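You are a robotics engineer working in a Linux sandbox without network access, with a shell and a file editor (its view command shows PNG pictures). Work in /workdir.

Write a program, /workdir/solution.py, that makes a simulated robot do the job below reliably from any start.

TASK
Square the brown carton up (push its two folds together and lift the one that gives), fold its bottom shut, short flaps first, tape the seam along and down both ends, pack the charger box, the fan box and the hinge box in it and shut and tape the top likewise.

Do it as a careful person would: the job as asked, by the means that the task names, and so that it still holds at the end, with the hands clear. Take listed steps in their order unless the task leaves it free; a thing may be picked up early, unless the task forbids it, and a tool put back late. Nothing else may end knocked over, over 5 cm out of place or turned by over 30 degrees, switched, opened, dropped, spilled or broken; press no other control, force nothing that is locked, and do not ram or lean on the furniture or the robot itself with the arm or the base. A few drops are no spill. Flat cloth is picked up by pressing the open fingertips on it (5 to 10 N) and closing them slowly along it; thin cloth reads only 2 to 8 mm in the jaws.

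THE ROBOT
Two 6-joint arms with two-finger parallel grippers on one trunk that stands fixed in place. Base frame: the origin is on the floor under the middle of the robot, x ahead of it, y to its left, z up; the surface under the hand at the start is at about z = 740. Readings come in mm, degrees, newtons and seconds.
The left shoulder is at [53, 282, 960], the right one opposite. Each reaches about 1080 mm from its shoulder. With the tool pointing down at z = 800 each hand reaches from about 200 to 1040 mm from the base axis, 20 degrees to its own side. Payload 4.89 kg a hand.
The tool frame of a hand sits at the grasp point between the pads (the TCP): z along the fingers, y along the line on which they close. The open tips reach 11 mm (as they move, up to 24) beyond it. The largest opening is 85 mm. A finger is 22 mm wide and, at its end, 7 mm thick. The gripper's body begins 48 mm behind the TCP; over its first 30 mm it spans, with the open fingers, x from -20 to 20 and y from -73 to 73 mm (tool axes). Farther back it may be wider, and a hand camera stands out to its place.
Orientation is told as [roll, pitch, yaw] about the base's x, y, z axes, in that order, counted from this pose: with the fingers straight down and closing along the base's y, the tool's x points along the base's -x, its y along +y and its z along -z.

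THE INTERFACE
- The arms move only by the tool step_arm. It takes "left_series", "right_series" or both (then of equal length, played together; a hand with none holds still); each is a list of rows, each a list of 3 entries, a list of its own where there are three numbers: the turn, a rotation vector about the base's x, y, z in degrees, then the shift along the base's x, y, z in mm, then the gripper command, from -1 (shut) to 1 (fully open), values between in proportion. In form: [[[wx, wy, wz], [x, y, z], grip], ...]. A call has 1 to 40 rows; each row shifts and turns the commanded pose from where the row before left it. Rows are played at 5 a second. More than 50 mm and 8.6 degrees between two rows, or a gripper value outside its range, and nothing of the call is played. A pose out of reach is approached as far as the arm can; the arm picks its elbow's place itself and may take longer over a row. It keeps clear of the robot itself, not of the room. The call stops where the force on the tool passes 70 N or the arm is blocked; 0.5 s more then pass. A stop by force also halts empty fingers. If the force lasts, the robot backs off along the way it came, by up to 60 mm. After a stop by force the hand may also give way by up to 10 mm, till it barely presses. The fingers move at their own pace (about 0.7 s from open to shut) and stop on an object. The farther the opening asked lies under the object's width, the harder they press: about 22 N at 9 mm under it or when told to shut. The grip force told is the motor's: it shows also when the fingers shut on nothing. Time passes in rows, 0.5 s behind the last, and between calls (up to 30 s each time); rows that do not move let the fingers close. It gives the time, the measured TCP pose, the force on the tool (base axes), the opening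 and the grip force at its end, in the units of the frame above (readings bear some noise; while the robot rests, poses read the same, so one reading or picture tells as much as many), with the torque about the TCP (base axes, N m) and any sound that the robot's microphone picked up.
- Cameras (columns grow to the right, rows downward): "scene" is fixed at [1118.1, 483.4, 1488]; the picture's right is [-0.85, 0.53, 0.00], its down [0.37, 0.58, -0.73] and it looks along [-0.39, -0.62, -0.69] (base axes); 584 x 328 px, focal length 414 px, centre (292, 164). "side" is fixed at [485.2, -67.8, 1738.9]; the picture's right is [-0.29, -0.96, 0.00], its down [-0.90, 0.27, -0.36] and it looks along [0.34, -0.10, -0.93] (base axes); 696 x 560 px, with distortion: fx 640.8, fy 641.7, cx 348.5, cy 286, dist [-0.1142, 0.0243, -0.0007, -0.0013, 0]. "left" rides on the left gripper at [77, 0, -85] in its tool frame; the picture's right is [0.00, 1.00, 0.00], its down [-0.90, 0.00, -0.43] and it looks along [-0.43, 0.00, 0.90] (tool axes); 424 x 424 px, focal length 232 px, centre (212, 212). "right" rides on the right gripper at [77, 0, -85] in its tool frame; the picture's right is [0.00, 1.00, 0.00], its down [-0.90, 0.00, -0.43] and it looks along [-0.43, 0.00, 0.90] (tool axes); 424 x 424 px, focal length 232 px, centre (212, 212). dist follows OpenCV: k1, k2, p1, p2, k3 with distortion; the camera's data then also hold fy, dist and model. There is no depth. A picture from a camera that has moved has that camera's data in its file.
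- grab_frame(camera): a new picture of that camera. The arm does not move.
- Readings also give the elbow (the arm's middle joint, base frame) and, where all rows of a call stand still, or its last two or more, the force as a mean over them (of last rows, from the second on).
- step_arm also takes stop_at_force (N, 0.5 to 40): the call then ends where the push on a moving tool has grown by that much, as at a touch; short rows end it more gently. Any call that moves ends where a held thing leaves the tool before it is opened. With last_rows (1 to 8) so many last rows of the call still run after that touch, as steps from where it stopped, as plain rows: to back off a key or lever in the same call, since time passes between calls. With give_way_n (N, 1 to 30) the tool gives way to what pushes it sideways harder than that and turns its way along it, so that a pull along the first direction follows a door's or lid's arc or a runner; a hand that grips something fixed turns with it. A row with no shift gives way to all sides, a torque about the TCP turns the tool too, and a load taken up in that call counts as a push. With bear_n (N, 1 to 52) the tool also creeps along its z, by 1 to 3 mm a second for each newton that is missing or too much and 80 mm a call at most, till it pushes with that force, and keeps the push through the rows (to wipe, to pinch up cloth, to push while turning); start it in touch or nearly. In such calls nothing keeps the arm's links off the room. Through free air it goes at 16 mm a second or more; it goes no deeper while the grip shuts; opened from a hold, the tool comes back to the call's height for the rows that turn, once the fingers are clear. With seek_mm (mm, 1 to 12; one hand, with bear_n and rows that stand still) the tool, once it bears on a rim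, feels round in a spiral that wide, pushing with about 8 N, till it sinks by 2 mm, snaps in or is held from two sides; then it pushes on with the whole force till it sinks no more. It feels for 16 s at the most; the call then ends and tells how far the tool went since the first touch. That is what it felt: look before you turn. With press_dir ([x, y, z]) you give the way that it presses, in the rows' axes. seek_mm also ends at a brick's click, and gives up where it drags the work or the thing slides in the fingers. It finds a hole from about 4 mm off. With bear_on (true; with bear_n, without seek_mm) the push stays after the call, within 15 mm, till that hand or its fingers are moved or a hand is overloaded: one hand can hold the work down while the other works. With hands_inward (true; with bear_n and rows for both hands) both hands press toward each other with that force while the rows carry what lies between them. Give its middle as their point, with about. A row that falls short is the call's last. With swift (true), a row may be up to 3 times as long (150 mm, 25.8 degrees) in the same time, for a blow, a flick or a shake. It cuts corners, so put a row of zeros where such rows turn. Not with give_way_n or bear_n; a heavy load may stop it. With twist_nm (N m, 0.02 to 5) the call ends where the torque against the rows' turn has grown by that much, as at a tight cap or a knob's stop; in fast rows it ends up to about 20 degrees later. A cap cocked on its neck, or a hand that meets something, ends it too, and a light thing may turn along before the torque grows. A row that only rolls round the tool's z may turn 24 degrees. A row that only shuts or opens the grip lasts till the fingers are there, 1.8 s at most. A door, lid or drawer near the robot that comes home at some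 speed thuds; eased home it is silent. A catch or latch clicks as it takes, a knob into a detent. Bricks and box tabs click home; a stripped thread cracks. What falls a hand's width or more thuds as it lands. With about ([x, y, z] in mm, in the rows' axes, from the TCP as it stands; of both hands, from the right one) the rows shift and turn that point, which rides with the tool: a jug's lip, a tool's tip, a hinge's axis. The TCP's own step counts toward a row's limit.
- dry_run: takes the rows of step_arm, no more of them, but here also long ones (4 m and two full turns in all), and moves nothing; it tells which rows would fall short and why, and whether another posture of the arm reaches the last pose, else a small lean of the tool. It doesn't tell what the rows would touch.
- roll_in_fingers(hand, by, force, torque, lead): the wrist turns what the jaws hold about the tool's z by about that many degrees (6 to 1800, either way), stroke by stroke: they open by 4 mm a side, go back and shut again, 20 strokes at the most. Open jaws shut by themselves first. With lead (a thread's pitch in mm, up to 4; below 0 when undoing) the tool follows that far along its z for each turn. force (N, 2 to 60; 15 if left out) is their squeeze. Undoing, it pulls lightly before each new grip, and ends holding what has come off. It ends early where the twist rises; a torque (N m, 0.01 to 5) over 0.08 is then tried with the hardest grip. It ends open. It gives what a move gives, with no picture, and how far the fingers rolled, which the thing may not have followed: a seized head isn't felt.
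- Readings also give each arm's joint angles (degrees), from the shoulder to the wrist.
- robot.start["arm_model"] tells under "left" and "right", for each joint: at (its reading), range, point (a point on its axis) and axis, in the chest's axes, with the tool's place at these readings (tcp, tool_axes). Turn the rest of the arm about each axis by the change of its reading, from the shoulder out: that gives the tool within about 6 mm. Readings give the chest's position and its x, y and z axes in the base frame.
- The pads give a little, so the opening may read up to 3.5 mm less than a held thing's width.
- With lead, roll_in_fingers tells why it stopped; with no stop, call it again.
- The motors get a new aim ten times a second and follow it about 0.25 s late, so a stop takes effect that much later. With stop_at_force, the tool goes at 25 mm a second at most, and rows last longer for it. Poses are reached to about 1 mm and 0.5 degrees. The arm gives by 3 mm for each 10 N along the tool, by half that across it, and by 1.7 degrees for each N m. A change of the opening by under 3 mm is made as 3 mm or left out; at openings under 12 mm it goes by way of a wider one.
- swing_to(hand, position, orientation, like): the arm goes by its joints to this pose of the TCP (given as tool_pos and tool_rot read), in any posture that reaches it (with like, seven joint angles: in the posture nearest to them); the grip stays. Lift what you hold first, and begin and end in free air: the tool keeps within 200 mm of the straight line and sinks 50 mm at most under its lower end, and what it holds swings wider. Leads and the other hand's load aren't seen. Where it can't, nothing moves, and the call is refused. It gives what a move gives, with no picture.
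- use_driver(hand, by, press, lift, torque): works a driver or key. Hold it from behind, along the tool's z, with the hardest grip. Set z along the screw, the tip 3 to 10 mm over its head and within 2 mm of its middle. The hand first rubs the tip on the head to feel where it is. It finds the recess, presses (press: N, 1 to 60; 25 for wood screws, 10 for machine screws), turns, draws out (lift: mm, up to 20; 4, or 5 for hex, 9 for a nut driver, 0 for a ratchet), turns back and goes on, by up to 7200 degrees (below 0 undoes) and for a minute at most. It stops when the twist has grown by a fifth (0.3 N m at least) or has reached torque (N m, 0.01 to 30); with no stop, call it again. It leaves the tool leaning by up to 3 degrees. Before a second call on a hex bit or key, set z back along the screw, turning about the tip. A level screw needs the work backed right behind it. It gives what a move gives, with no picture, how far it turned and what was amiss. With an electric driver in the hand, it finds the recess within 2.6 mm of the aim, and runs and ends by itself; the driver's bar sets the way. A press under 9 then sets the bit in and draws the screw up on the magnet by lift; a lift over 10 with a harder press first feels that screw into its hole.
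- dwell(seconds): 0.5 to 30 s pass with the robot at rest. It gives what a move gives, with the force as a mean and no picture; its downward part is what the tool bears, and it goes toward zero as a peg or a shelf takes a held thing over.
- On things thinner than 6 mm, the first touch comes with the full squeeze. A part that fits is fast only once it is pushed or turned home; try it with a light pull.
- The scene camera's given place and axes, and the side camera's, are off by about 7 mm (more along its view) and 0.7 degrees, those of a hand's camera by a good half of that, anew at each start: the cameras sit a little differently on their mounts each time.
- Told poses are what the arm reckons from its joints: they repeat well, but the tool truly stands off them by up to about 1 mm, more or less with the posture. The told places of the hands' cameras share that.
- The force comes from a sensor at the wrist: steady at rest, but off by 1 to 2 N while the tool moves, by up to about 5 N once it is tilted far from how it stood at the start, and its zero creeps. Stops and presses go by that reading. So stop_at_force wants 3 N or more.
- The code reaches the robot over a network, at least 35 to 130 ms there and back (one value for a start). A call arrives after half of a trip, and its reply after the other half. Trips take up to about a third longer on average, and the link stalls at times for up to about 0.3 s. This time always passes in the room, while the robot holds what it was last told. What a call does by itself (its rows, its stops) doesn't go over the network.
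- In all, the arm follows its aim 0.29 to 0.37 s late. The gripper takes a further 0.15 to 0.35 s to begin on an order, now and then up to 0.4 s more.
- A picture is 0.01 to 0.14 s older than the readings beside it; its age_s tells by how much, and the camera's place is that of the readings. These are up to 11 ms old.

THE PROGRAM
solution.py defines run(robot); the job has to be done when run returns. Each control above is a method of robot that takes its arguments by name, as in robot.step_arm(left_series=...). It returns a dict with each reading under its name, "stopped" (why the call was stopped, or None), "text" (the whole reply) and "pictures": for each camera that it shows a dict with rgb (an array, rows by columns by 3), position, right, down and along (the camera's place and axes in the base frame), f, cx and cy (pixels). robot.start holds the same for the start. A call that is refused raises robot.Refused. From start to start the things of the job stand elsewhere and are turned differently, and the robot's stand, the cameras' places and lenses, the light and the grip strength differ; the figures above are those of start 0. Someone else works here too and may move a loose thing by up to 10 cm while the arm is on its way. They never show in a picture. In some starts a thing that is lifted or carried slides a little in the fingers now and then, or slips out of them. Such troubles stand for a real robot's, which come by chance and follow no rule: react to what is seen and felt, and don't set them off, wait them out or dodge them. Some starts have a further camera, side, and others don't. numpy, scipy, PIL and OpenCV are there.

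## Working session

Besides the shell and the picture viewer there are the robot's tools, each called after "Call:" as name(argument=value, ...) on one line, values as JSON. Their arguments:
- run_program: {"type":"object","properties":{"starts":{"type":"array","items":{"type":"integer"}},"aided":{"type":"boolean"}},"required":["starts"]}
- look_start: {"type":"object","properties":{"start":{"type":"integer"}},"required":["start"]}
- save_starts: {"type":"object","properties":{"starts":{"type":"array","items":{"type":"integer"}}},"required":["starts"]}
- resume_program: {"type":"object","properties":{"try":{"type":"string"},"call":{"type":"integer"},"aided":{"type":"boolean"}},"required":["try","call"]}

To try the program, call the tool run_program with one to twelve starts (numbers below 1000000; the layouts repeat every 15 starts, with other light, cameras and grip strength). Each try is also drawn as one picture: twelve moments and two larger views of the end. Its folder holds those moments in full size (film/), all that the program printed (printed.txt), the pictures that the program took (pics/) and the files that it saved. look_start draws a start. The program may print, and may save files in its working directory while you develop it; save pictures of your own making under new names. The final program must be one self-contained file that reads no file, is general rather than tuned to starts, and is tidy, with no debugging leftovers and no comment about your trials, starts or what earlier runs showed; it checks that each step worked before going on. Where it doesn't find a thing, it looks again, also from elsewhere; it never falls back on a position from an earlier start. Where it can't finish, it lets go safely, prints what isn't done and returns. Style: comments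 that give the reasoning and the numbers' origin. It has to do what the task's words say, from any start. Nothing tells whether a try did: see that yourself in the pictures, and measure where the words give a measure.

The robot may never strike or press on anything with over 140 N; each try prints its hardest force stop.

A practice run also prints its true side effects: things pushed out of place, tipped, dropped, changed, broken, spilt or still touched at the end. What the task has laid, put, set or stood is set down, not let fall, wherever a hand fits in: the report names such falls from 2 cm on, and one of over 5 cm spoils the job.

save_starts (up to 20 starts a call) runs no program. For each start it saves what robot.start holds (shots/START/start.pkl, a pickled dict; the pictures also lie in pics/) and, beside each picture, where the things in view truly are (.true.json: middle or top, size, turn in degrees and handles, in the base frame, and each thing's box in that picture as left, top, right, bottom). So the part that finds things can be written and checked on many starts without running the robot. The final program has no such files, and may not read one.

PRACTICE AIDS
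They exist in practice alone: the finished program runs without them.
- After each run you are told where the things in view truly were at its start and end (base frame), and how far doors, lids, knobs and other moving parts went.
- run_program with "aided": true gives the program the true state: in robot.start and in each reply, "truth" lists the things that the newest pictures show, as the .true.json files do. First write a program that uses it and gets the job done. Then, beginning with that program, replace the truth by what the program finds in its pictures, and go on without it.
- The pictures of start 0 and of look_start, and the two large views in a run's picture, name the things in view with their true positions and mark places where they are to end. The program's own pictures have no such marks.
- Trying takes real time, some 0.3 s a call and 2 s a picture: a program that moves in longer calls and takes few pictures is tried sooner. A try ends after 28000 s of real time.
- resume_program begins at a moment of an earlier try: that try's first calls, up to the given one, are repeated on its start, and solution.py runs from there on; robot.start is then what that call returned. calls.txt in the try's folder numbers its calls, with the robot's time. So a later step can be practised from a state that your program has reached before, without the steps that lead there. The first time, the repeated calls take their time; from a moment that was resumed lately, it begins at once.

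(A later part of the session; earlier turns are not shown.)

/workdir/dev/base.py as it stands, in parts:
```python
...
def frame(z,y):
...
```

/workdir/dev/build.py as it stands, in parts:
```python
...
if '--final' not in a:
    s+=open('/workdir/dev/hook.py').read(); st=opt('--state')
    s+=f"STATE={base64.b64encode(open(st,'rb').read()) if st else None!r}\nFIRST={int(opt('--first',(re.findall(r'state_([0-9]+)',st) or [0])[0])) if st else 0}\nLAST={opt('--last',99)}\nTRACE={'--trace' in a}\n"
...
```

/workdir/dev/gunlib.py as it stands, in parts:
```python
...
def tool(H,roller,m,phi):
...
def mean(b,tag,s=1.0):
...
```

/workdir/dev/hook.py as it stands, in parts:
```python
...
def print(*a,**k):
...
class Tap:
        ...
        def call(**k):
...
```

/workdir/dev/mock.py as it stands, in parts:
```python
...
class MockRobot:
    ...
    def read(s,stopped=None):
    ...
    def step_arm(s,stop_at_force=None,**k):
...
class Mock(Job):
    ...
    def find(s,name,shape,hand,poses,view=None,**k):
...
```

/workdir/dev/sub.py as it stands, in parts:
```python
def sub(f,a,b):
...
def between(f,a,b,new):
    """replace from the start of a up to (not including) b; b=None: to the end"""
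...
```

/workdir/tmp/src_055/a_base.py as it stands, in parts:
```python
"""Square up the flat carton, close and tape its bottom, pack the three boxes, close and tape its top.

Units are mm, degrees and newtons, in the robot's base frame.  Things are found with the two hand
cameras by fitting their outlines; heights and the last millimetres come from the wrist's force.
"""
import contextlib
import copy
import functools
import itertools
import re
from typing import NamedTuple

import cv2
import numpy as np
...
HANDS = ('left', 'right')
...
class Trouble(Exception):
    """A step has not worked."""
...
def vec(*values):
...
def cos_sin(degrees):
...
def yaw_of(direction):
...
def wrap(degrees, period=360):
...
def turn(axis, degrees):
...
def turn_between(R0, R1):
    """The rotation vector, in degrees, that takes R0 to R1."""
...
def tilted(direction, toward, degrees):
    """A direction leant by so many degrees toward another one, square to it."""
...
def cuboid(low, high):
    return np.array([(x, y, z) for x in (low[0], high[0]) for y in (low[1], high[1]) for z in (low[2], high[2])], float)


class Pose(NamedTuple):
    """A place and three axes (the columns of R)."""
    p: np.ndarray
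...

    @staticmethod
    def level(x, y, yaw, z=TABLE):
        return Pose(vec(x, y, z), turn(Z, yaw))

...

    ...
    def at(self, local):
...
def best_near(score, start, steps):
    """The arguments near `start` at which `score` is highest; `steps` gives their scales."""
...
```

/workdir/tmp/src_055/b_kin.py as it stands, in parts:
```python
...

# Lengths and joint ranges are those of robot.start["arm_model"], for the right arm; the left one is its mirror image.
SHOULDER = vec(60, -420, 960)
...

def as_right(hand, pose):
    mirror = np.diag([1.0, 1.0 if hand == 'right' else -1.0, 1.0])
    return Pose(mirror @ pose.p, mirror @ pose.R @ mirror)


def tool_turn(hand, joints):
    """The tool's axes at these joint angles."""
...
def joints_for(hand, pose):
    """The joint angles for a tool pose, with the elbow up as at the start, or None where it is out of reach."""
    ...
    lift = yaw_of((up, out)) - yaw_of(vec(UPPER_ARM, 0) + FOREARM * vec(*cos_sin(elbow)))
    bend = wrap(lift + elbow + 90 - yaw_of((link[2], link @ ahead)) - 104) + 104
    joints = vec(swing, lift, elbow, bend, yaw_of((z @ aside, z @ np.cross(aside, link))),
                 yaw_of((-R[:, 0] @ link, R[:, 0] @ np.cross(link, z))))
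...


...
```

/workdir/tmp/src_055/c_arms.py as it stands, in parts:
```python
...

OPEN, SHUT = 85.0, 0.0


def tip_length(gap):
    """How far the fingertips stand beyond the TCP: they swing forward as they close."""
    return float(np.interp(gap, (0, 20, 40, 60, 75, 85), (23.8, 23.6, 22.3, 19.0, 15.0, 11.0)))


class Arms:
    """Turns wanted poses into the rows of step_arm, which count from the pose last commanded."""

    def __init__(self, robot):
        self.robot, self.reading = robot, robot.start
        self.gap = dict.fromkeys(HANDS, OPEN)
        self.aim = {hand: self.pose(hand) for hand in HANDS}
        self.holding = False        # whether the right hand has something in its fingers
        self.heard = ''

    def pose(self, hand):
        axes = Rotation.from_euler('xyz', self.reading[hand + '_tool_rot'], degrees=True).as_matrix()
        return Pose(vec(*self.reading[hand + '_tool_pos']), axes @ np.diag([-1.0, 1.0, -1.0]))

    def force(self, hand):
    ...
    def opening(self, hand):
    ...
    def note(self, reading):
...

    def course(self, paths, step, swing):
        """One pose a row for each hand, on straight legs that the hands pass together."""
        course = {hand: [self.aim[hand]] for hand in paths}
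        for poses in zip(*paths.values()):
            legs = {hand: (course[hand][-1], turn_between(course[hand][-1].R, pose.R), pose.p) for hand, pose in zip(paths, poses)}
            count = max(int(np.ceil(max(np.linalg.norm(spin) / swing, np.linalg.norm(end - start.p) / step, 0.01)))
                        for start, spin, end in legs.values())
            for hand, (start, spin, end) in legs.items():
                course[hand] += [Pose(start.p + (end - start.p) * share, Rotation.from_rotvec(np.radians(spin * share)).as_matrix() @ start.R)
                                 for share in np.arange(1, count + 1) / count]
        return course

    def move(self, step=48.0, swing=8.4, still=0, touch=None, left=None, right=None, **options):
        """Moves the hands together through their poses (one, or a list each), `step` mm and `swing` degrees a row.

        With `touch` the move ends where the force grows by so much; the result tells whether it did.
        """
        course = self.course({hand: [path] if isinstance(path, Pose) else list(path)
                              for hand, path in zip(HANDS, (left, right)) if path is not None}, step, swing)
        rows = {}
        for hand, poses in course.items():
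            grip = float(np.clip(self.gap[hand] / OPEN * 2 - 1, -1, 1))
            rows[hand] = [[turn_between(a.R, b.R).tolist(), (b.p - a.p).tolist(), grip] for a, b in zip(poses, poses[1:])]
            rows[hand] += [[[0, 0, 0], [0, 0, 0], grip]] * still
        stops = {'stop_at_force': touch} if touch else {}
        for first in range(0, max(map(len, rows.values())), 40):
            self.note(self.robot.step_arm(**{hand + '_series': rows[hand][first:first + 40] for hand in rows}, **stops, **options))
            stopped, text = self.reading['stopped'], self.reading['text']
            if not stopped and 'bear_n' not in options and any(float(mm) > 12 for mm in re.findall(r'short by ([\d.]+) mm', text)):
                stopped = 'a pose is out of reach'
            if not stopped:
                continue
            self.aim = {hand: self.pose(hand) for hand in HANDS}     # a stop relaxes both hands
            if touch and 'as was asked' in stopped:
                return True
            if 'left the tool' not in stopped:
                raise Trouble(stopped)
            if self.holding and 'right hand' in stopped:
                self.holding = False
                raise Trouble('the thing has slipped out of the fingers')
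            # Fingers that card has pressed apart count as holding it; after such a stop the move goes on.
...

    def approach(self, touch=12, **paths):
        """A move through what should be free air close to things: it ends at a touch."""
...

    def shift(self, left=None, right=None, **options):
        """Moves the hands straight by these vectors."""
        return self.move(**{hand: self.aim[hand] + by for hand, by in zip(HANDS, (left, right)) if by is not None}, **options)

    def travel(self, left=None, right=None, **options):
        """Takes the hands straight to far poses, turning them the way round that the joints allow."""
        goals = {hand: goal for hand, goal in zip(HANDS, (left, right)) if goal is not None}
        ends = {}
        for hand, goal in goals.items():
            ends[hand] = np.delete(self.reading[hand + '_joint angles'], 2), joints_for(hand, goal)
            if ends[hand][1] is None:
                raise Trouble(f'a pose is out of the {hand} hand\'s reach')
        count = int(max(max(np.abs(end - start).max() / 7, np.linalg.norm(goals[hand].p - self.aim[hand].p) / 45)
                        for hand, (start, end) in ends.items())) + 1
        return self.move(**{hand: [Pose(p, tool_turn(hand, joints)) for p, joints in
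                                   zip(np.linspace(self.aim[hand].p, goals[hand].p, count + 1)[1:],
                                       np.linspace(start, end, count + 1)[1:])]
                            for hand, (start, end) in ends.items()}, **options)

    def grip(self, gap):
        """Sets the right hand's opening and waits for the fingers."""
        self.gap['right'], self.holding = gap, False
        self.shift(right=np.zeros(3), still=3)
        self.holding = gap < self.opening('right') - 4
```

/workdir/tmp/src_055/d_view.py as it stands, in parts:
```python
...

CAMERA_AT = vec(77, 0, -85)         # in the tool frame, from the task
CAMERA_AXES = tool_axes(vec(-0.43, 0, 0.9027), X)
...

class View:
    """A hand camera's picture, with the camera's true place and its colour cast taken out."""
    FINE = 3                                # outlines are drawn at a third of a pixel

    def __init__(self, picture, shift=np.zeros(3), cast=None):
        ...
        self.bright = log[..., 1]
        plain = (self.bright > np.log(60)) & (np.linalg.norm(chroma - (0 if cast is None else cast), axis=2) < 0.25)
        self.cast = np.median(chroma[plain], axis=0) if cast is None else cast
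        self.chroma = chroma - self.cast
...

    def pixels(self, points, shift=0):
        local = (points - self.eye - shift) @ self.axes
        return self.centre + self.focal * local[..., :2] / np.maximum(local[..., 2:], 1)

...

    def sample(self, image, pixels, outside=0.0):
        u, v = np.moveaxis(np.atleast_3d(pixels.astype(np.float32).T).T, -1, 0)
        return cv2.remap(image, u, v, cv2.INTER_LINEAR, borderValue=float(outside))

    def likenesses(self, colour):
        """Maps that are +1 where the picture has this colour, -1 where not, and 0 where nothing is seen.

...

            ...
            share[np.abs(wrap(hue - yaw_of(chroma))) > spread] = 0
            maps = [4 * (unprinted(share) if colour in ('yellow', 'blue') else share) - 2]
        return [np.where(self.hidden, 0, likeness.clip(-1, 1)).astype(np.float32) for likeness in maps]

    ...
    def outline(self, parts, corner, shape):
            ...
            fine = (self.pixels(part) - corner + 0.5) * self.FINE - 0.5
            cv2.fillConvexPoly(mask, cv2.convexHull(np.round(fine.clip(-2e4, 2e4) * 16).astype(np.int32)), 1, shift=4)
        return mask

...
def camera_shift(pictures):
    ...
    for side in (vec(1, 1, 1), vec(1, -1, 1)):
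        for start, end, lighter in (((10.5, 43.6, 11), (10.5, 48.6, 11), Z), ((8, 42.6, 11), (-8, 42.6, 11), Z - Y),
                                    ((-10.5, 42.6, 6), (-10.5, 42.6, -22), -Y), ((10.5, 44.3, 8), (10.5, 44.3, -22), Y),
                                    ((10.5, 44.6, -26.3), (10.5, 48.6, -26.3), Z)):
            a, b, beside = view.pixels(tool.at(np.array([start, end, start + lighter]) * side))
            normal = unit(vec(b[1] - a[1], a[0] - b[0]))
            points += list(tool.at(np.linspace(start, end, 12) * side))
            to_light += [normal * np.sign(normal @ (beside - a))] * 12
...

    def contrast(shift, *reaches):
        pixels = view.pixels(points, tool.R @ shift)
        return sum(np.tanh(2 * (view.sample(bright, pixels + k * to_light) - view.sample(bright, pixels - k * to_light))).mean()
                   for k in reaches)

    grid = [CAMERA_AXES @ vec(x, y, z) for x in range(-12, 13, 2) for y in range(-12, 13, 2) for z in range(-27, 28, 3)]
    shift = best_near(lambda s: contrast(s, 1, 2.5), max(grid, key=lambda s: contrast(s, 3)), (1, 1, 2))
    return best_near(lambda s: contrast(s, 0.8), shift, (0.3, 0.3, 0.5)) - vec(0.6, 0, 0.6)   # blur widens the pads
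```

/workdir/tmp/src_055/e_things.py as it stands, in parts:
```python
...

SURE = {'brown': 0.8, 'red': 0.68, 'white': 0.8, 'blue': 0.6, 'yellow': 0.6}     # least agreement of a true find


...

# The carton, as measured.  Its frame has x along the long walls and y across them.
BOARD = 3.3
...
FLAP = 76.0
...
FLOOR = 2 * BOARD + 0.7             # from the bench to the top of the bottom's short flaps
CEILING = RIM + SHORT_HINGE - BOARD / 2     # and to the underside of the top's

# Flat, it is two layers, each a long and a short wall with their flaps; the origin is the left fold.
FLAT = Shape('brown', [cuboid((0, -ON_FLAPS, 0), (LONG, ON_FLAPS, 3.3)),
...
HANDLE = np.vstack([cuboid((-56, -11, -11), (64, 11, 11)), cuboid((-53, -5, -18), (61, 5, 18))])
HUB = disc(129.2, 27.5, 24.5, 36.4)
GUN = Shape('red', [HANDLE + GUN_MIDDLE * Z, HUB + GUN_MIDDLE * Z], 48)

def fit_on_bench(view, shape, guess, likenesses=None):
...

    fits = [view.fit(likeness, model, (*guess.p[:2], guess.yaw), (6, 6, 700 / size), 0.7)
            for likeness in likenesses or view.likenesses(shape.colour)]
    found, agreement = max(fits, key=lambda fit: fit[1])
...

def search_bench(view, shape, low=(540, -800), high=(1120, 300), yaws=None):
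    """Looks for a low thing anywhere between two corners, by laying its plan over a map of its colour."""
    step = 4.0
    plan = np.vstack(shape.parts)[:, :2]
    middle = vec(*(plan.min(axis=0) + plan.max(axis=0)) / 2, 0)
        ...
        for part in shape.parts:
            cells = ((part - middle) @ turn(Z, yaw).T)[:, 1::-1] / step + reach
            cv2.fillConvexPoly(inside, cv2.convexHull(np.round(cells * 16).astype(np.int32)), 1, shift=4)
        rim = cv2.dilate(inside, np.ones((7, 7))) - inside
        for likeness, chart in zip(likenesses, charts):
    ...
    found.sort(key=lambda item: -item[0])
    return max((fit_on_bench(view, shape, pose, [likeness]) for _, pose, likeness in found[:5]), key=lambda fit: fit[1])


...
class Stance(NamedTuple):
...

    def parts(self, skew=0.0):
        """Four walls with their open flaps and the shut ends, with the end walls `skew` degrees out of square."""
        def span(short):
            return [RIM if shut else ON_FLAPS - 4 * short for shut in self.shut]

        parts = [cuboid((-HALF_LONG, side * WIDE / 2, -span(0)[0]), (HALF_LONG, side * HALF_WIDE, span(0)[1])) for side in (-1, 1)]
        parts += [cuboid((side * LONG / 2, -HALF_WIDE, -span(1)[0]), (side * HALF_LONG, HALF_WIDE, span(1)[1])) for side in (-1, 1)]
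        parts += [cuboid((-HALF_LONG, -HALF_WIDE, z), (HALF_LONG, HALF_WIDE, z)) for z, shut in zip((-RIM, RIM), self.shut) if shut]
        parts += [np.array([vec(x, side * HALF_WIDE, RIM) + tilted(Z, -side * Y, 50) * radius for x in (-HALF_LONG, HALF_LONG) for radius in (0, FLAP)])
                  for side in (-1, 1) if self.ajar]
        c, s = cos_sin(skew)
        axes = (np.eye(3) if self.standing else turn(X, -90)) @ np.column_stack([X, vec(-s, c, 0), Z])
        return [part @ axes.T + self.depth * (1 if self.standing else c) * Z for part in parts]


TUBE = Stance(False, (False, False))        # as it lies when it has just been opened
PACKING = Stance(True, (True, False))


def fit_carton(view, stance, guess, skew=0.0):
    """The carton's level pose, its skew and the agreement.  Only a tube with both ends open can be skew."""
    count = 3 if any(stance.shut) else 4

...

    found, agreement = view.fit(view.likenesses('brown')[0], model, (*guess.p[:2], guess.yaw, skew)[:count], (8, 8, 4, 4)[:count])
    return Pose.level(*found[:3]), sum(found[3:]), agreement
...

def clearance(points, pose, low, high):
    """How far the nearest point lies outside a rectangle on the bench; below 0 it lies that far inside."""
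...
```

```bash
cd /workdir; python3 - <<'EOF'
import glob,re,numpy as np,collections
R=collections.defaultdict(list)
for d in sorted(glob.glob('runs/049_*')+glob.glob('runs/052_*')+glob.glob('runs/055_*')):
    L=open(d+'/log.txt').read().split('\n')
    T={int(l.split()[0][1:]):l for l in open(d+'/trace.txt') if l.startswith('#')}
    for l in L:
        m=re.match(r'\s+#(\d+) MOVED (\w+) box .* > \[(.*)\]',l)
        if m:
            v=np.array(m[3].split(),float)
            if v[2]>1000:
                n=int(m[1]); t=next(T[k] for k in range(n,0,-1) if k in T and ' r[' in T[k]); r=np.array(re.search(r' r\[(.*?)\]',t)[1].split(),float)
                R[m[2]].append((d[-2:],*(v[:3]-r).round().astype(int).tolist(),int(v[4])))
        m=re.match(r'\s+#(\d+) in hand \[(.*)\] ([\d.]+)',l)
        if m:
            v=np.array(m[2].split(),float)
            if abs(v[0]-46.5)>3 or abs(v[1]-36)>4 or abs(v[2]-1)>4: R['gun'].append((d[-2:],m[1],*v[:3].round().tolist()))
for k,v in R.items():
    if k=='gun': print(k,v); continue
    a=np.array([x[1:] for x in v]); med=np.median(a,axis=0); print(k,len(v),med,[x for x,r in zip(v,a) if np.abs(r-med).max()>4])
EOF
```

```text
gun [('16', '106', 42.0, 36.0, 2.0), ('16', '148', 43.0, 35.0, 2.0), ('16', '183', 64.0, 20.0, 11.0), ('16', '226', 44.0, 16.0, 1.0), ('21', '384', 50.0, 33.0, 3.0), ('23', '146', 42.0, 34.0, 1.0), ('24', '106', 45.0, 28.0, 2.0), ('24', '148', 46.0, 26.0, 6.0), ('25', '373', 46.0, 28.0, 4.0), ('26', '411', 43.0, 36.0, -0.0), ('30', '160', 45.0, 26.0, 4.0), ('30', '369', 43.0, 36.0, 1.0), ('30', '420', 39.0, 32.0, 5.0), ('31', '421', 46.0, 30.0, 3.0), ('32', '144', 43.0, 35.0, 1.0), ('32', '197', 43.0, 34.0, 2.0), ('32', '426', 43.0, 33.0, 2.0), ('37', '112', 52.0, 25.0, 2.0), ('37', '126', 52.0, 25.0, 1.0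), ('37', '141', 53.0, 26.0, 2.0), ('37', '160', 45.0, 24.0, -0.0), ('37', '396', 42.0, 33.0, 3.0), ('37', '412', 42.0, 34.0, 2.0), ('37', '430', 43.0, 33.0, 4.0), ('37', '448', 38.0, 33.0, 5.0), ('38', '110', 42.0, 34.0, 2.0), ('38', '125', 43.0, 32.0, 4.0), ('38', '160', 43.0, 32.0, 3.0), ('39', '361', 47.0, 29.0, 3.0), ('39', '375', 47.0, 30.0, 3.0), ('39', '391', 47.0, 32.0, 1.0), ('39', '410', 46.0, 29.0, 3.0), ('40', '110', 43.0, 35.0, 1.0), ('40', '341', 44.0, 31.0, 1.0), ('40', '355', 46.0, 30.0, 4.0), ('40', '391', 43.0, 25.0, 1.0), ('41', '157', 46.0, 29.0, 3.0), ('43', '109', 43.0, 34.0, 2.0), ('43', '123', 43.0, 34.0, 1.0), ('43', '157', 43.0, 33.0, 3.0), ('43', '387', 43.0, 34.0, 1.0), ('43', '403', 43.0, 34.0, 1.0), ('43', '434', 43.0, 33.0, 1.0), ('44', '110', 43.0, 35.0, 1.0), ('44', '125', 43.0, 34.0, 2.0), ('44', '164', 43.0, 33.0, 2.0), ('46', '109', 43.0, 32.0, 1.0), ('46', '126', 43.0, 32.0, 1.0), ('46', '142', 44.0, 32.0, 3.0), ('46', '162', 44.0, 31.0, 2.0), ('46', '340', 42.0, 35.0, 0.0), ('46', '356', 42.0, 34.0, 1.0), ('46', '390', 43.0, 33.0, 1.0), ('47', '159', 47.0, 27.0, 3.0), ('50', '365', 44.0, 32.0, 3.0), ('50', '399', 44.0, 29.0, 2.0)]
charger 30 [  0.   1. -11.   0.] [('39', 0, 0, -18, 1)]
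fan 30 [  0.   1. -17.   0.] [('31', -1, 1, -23, 1)]
hinge 30 [  0.   1. -18.   0.] [('21', -1, 1, -24, 1), ('48', 0, 0, -26, 1)]
```

```bash
cd /workdir; cat dev/sub.py; cat src/*.py | wc -l; cat src/*.py | awk '{n=length($0); if(n>120)a++; if(n>130)b++; if(n>140)c++} END{print a,b,c}'; python3 -m pyflakes --version 2>/dev/null; python3 -c "import black" 2>&1 | tail -1
```

```text
def sub(f,a,b):
    f='/workdir/'+f; s=open(f).read(); assert s.count(a)==1,(f,s.count(a),a); open(f,'w').write(s.replace(a,b))
def between(f,a,b,new):
    """replace from the start of a up to (not including) b; b=None: to the end"""
    f='/workdir/'+f; s=open(f).read(); assert s.count(a)==1,(f,s.count(a),a); i=s.index(a); j=len(s) if b is None else s.index(b,i); open(f,'w').write(s[:i]+new+s[j:])
1698
69 35 16
ModuleNotFoundError: No module named 'black'
```

```bash
cd /workdir; grep -h "STOP" runs/0[45]*/log.txt | sed 's/.*STOP//; s/[0-9.]\+/N/g' | sort | uniq -c | sort -rn | head -8; cp -r src tmp/src_pre_tidy
cat > /tmp/ed1.py <<'EOF'
import sys; sys.path.insert(0,'/workdir/dev')
from sub import sub, between
between('src/a_base.py','"""Square up the flat carton','import contextlib','''"""Square up the flat carton, close and tape its bottom, pack the three boxes, close and tape its top.

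The way it is done:
  - A finger at each fold pushes the flat carton open.  Its walls are bent past square, since card springs back.
  - Clasped between both hands, the carton is tipped by quarter turns: one to get the bottom up, two to turn it over.
  - Fingertips fold the short flaps and then the long ones.  The left hand holds these down while the right one
    rolls the tape gun up one end, along the seam and down the other end.
  - The right hand stacks the boxes in the carton; the left one first draws up those that are out of its reach.

Things are found with the two hand cameras, by fitting their outlines; heights and the last millimetres come from
the wrist's force.  Units are mm, degrees and newtons, in the robot's base frame.
"""
''')
sub('src/a_base.py','''    return np.array([(x, y, z) for x in (low[0], high[0]) for y in (low[1], high[1]) for z in (low[2], high[2])], float)''',
'''    """The eight corners."""
    return np.array(list(itertools.product(*zip(low, high))), float)''')
sub('src/a_base.py','''    """A place and three axes (the columns of R)."""''','''    """A place and three axes (the columns of R).  + and - shift it, and a @ b is b given in the frame of a."""''')

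sub('src/b_kin.py','''# Lengths and joint ranges are those of robot.start["arm_model"], for the right arm; the left one is its mirror image.''',
'''# Lengths and joint ranges are those of robot.start["arm_model"] for the right arm; the left is its mirror image.
# The joints are the readings' seven without the third, which stays at 0.''')
sub('src/b_kin.py','''def as_right(hand, pose):
''','''def as_right(hand, pose):
    """The pose, mirrored if it is the left hand's."""
''')
sub('src/b_kin.py','''    bend = wrap(lift + elbow + 90 - yaw_of((link[2], link @ ahead)) - 104) + 104
''','''    bend = wrap(lift + elbow + 90 - yaw_of((link[2], link @ ahead)) - 104) + 104      # 104 is mid-range
''')

between('src/c_arms.py','OPEN, SHUT = 85.0, 0.0','    def pose(self, hand):','''OPEN, SHUT = 85.0, 0.0
# From the task: a finger is 22 wide and 7 thick at its end, so the tips' edges lie at x = +-11 in the tool frame.


def tip_length(gap):
    """How far the fingertips stand beyond the TCP: they swing forward on an arc, from 11 to 24, as they close."""
    return float(np.interp(gap, (0, 20, 40, 60, 75, 85), (23.8, 23.6, 22.3, 19.0, 15.0, 11.0)))


class Arms:
    """Turns wanted poses into the rows of step_arm, which count from the pose last commanded."""

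    def __init__(self, robot):
        self.robot, self.reading = robot, robot.start
        self.gap = dict.fromkeys(HANDS, OPEN)                   # the openings that go with the next move
        self.aim = {hand: self.pose(hand) for hand in HANDS}    # the poses last commanded
        self.holding = False        # whether the right hand has something in its fingers
        self.heard = ''

''')
between('src/c_arms.py','    def course(self, paths','    def approach(','''    def course(self, paths, step, swing):
        """One pose a row for each hand, on straight legs that the hands pass together."""
        course = {hand: [self.aim[hand]] for hand in paths}
        for ends in zip(*paths.values()):
            legs = {hand: (course[hand][-1], turn_between(course[hand][-1].R, end.R), end.p - course[hand][-1].p)
                    for hand, end in zip(paths, ends)}
            count = max(int(np.ceil(max(np.linalg.norm(spin) / swing, np.linalg.norm(shift) / step, 0.01)))
                        for _, spin, shift in legs.values())
            for hand, (start, spin, shift) in legs.items():
                for share in np.arange(1, count + 1) / count:
                    axes = Rotation.from_rotvec(np.radians(spin * share)).as_matrix() @ start.R
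                    course[hand].append(Pose(start.p + shift * share, axes))
        return course

    def move(self, step=48.0, swing=8.4, still=0, touch=None, left=None, right=None, **options):
        """Moves the hands together through their poses (one, or a list each), then rests for `still` rows.

        A row goes `step` mm and `swing` degrees at most; step_arm takes 50 and 8.6, and 40 rows a call.
        With `touch` the move ends where the force grows by so much, and the result tells whether it did.
        """
        course = self.course({hand: [path] if isinstance(path, Pose) else list(path)
                              for hand, path in zip(HANDS, (left, right)) if path is not None}, step, swing)
        rows = {}
        for hand, poses in course.items():
            grip = float(np.clip(self.gap[hand] / OPEN * 2 - 1, -1, 1))
            rows[hand] = [[turn_between(a.R, b.R).tolist(), (b.p - a.p).tolist(), grip]
                          for a, b in zip(poses, poses[1:])] + [[[0, 0, 0], [0, 0, 0], grip]] * still
        stops = {'stop_at_force': touch} if touch else {}
        for first in range(0, max(map(len, rows.values())), 40):
            series = {hand + '_series': rows[hand][first:first + 40] for hand in rows}
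            self.note(self.robot.step_arm(**series, **stops, **options))
            stopped = self.reading['stopped']
            short = max(map(float, re.findall(r'short by ([\\d.]+) mm', self.reading['text'])), default=0)
            if not stopped and 'bear_n' not in options and short > 12:
                stopped = 'a pose is out of reach'
            if not stopped:
                continue
            self.aim = {hand: self.pose(hand) for hand in HANDS}     # a stop relaxes both hands
            if touch and 'as was asked' in stopped:
                return True
            if 'left the tool' not in stopped:
                raise Trouble(stopped)
            if self.holding and 'right hand' in stopped:
                self.holding = False
                raise Trouble('the thing has slipped out of the fingers')
            # Fingers that card has pressed apart count as holding it; after such a stop the move goes on.
            row = first + int(re.search(r'row (\\d+)', stopped)[1])
            rest = {hand: poses[min(row, len(poses) - 1):] for hand, poses in course.items()}
            return self.move(step, swing, still, touch, **rest, **options)
        for hand, poses in course.items():
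            strayed = 'bear_n' in options or f'{hand} hand out of reach' in self.reading['text']
            self.aim[hand] = self.pose(hand) if strayed else poses[-1]
        return False

''')
between('src/c_arms.py','    def shift(self',None,'''    def shift(self, left=None, right=None, **options):
        """Moves the hands straight by these vectors."""
        goals = {hand: self.aim[hand] + by for hand, by in zip(HANDS, (left, right)) if by is not None}
        return self.move(**goals, **options)

    def travel(self, left=None, right=None, **options):
        """Takes the hands straight to far poses, turning them the way round that the joints allow."""
        goals = {hand: goal for hand, goal in zip(HANDS, (left, right)) if goal is not None}
        joints = {hand: (np.delete(self.reading[hand + '_joint angles'], 2), joints_for(hand, goal))
                  for hand, goal in goals.items()}
        if any(end is None for _, end in joints.values()):
            raise Trouble('a pose is out of reach')
        count = int(max(max(np.abs(end - start).max() / 7, np.linalg.norm(goals[hand].p - self.aim[hand].p) / 45)
                        for hand, (start, end) in joints.items())) + 1      # legs of about one row each
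        return self.move(**{hand: [Pose(point, tool_turn(hand, angles)) for point, angles in
                                   zip(np.linspace(self.aim[hand].p, goals[hand].p, count + 1)[1:],
                                       np.linspace(start, end, count + 1)[1:])]
                            for hand, (start, end) in joints.items()}, **options)

    def grip(self, gap):
        """Sets the right hand's opening and waits for the fingers.  If they stop 4 mm short, they hold something."""
        self.gap['right'], self.holding = gap, False
        self.shift(right=np.zeros(3), still=3)
        self.holding = gap < self.opening('right') - 4
''')

# ---- pictures
sub('src/d_view.py','''CAMERA_AT = vec(77, 0, -85)         # in the tool frame, from the task''','''CAMERA_AT = vec(77, 0, -85)         # a hand camera's place and view in the tool frame, from the task''')
sub('src/d_view.py','''        plain = (self.bright > np.log(60)) & (np.linalg.norm(chroma - (0 if cast is None else cast), axis=2) < 0.25)
''','''        # Most of what is neither dark nor coloured is the grey bench, which serves as the white balance.
        plain = (self.bright > np.log(60)) & (np.linalg.norm(chroma - (0 if cast is None else cast), axis=2) < 0.25)
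''')
sub('src/d_view.py','''    def pixels(self, points, shift=0):
''','''    def pixels(self, points, shift=0):
        """Where points appear, with the camera moved by `shift`."""
''')
sub('src/d_view.py','''    def sample(self, image, pixels, outside=0.0):
''','''    @staticmethod
    def sample(image, pixels, outside=0.0):
''')
sub('src/d_view.py','''            maps = [4 * (unprinted(share) if colour in ('yellow', 'blue') else share) - 2]
''','''            maps = [4 * (unprinted(share) if colour in ('yellow', 'blue') else share) - 2]     # 0 at half strength
''')
sub('src/d_view.py','''            cv2.fillConvexPoly(mask, cv2.convexHull(np.round(fine.clip(-2e4, 2e4) * 16).astype(np.int32)), 1, shift=4)
''','''            fill_hull(mask, fine.clip(-2e4, 2e4))
''')
sub('src/d_view.py','''class View:
''','''def fill_hull(mask, points):
    """Fills the convex hull of points (column, row), which count to a sixteenth of a pixel."""
    cv2.fillConvexPoly(mask, cv2.convexHull(np.round(points * 16).astype(np.int32)), 1, shift=4)


class View:
''')
sub('src/d_view.py','''        for start, end, lighter in (((10.5, 43.6, 11), (10.5, 48.6, 11), Z), ((8, 42.6, 11), (-8, 42.6, 11), Z - Y),
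                                    ((-10.5, 42.6, 6), (-10.5, 42.6, -22), -Y), ((10.5, 44.3, 8), (10.5, 44.3, -22), Y),
                                    ((10.5, 44.6, -26.3), (10.5, 48.6, -26.3), Z)):
''','''        for start, end, lighter in (((10.5, 43.6, 11), (10.5, 48.6, 11), Z),
                                    ((8, 42.6, 11), (-8, 42.6, 11), Z - Y),
                                    ((-10.5, 42.6, 6), (-10.5, 42.6, -22), -Y),
                                    ((10.5, 44.3, 8), (10.5, 44.3, -22), Y),
                                    ((10.5, 44.6, -26.3), (10.5, 48.6, -26.3), Z)):
''')
between('src/d_view.py','    def contrast(shift',None,'''    def contrast(shift, *reaches):
        pixels = view.pixels(points, tool.R @ shift)
        steps = [view.sample(bright, pixels + k * to_light) - view.sample(bright, pixels - k * to_light) for k in reaches]
        return sum(np.tanh(2 * step).mean() for step in steps)

    # The task tells of some 4 mm, and more along the view; the grid goes well beyond that.
    grid = [CAMERA_AXES @ vec(*shift) for shift in itertools.product(range(-12, 13, 2), range(-12, 13, 2), range(-27, 28, 3))]
    shift = best_near(lambda s: contrast(s, 1, 2.5), max(grid, key=lambda s: contrast(s, 3)), (1, 1, 2))
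    return best_near(lambda s: contrast(s, 0.8), shift, (0.3, 0.3, 0.5)) - vec(0.6, 0, 0.6)   # blur widens the pads
''')
sub('src/d_view.py','''        steps = [view.sample(bright, pixels + k * to_light) - view.sample(bright, pixels - k * to_light) for k in reaches]
        return sum(np.tanh(2 * step).mean() for step in steps)
''','''        sides = [[view.sample(bright, pixels + sign * k * to_light) for sign in (1, -1)] for k in reaches]
        return sum(np.tanh(2 * (light - dark)).mean() for light, dark in sides)
''')
sub('src/d_view.py','''    grid = [CAMERA_AXES @ vec(*shift) for shift in itertools.product(range(-12, 13, 2), range(-12, 13, 2), range(-27, 28, 3))]
''','''    across, along = range(-12, 13, 2), range(-27, 28, 3)
    grid = [CAMERA_AXES @ vec(*shift) for shift in itertools.product(across, across, along)]
''')

# ---- things
f='src/e_things.py'
sub(f,'''SURE = {'brown': 0.8, 'red': 0.68, 'white': 0.8, 'blue': 0.6, 'yellow': 0.6}     # least agreement of a true find
''','''# The least agreement of a true find.  Plain card comes to about 0.95, the thin handle to 0.9, printed boxes to 0.8.
SURE = {'brown': 0.8, 'red': 0.68, 'white': 0.8, 'blue': 0.6, 'yellow': 0.6}
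''')
sub(f,'''# The carton, as measured.  Its frame has x along the long walls and y across them.''','''# All sizes below are measured on the things themselves.
# The carton's frame has x along the long walls and y across them.''')
sub(f,'''HUB = disc(129.2, 27.5, 24.5, 36.4)
''','''HUB = disc(129.2, 27.5, 24.5, 36.4)         # its upper face
''')
sub(f,'''    fits = [view.fit(likeness, model, (*guess.p[:2], guess.yaw), (6, 6, 700 / size), 0.7)
''','''    # A turn of 700 / size degrees moves the thing's ends by 6 mm, as a step in x or y does.
    fits = [view.fit(likeness, model, (*guess.p[:2], guess.yaw), (6, 6, 700 / size), 0.7)
''')
sub(f,'''    """Looks for a low thing anywhere between two corners, by laying its plan over a map of its colour."""''',
'''    """Looks for a low thing all over the bench, by laying its plan over a map of its colour; fits the best five."""''')
sub(f,'''def search_bench(view, shape, low=(540, -800), high=(1120, 300), yaws=None):''','''def search_bench(view, shape, yaws=None):''')
sub(f,'''    step = 4.0
''','''    low, high, step = (540, -800), (1120, 300), 4.0         # as far as a hand reaches
''')
sub(f,'''            cells = ((part - middle) @ turn(Z, yaw).T)[:, 1::-1] / step + reach
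            cv2.fillConvexPoly(inside, cv2.convexHull(np.round(cells * 16).astype(np.int32)), 1, shift=4)
''','''            fill_hull(inside, ((part - middle) @ turn(Z, yaw).T)[:, 1::-1] / step + reach)
''')
sub(f,'''    return max((fit_on_bench(view, shape, pose, [likeness]) for _, pose, likeness in found[:5]), key=lambda fit: fit[1])
''','''    fits = (fit_on_bench(view, shape, pose, [likeness]) for _, pose, likeness in found[:5])
    return max(fits, key=lambda fit: fit[1])
''')
between(f,'    def parts(self, skew=0.0):','TUBE = ','''    def parts(self, skew=0.0):
        """Four walls with their open flaps and the shut ends, with the end walls `skew` degrees out of square."""
        def span(hinge):
            return [end * (RIM if shut else hinge + FLAP) for end, shut in zip((-1, 1), self.shut)]

        parts = []
        for side in (-1, 1):
            low, high = span(LONG_HINGE)
            parts.append(cuboid((-HALF_LONG, side * WIDE / 2, low), (HALF_LONG, side * HALF_WIDE, high)))
            low, high = span(SHORT_HINGE)
            parts.append(cuboid((side * LONG / 2, -HALF_WIDE, low), (side * HALF_LONG, HALF_WIDE, high)))
            if self.shut[side > 0]:
                parts.append(cuboid((-HALF_LONG, -HALF_WIDE, side * RIM), (HALF_LONG, HALF_WIDE, side * RIM)))
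            if self.ajar:
                parts.append(np.array([vec(x, side * HALF_WIDE, RIM) + tilted(Z, -side * Y, 50) * radius
                                       for x in (-HALF_LONG, HALF_LONG) for radius in (0, FLAP)]))
        c, s = cos_sin(skew)
        axes = (np.eye(3) if self.standing else turn(X, -90)) @ np.column_stack([X, vec(-s, c, 0), Z])
        return [part @ axes.T + self.depth * (1 if self.standing else c) * Z for part in parts]


''')
sub(f,'''PACKING = Stance(True, (True, False))
''','''PACKING = Stance(True, (True, False))       # on its taped bottom, with the top open
''')
between(f,'    found, agreement = view.fit(view.likenesses(\'brown\')','def clearance(','''    start, steps = (*guess.p[:2], guess.yaw, skew), (8, 8, 4, 4)
    found, agreement = view.fit(view.likenesses('brown')[0], model, start[:count], steps[:count])
    return Pose.level(*found[:3]), sum(found[3:]), agreement


def outline_points(pose, low, high):
    """Points at most a centimetre apart round a rectangle on the bench."""
    corners = [vec(low[0], low[1], 0), vec(high[0], low[1], 0), vec(high[0], high[1], 0), vec(low[0], high[1], 0)]
    return pose.at(np.vstack([np.linspace(a, b, int(np.linalg.norm(b - a) / 10) + 2)
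                              for a, b in zip(corners, np.roll(corners, 1, 0))]))


def box_plan(name):
    """The corners of the rectangle that a box covers."""
    return -BOX_SIZE[name][:2] / 2, BOX_SIZE[name][:2] / 2


''')
sub(f,'''# Flat, it is two layers''','''CARTON_PLAN = (-HALF_LONG, -HALF_WIDE), (HALF_LONG, HALF_WIDE)      # the rectangle that it covers when it stands
FLAT_PLAN = (0, -ON_FLAPS), (LONG + WIDE, ON_FLAPS)                 # and when it is flat

# Flat, it is two layers''')
sub(f,'''underside of the top's

CARTON_PLAN''','''underside of the top's
CARTON_PLAN''')
EOF
python3 /tmp/ed1.py && python3 dev/build.py --final
```

```text
     89  stopped in row N (left hand): the held thing left the tool; the commanded pose is now the measured one
     15  stopped in row N (right hand): the held thing left the tool; the commanded pose is now the measured one
      1  stopped in row N (right hand): the arm was blocked; the commanded pose is now the measured one
built 1745 lines
```

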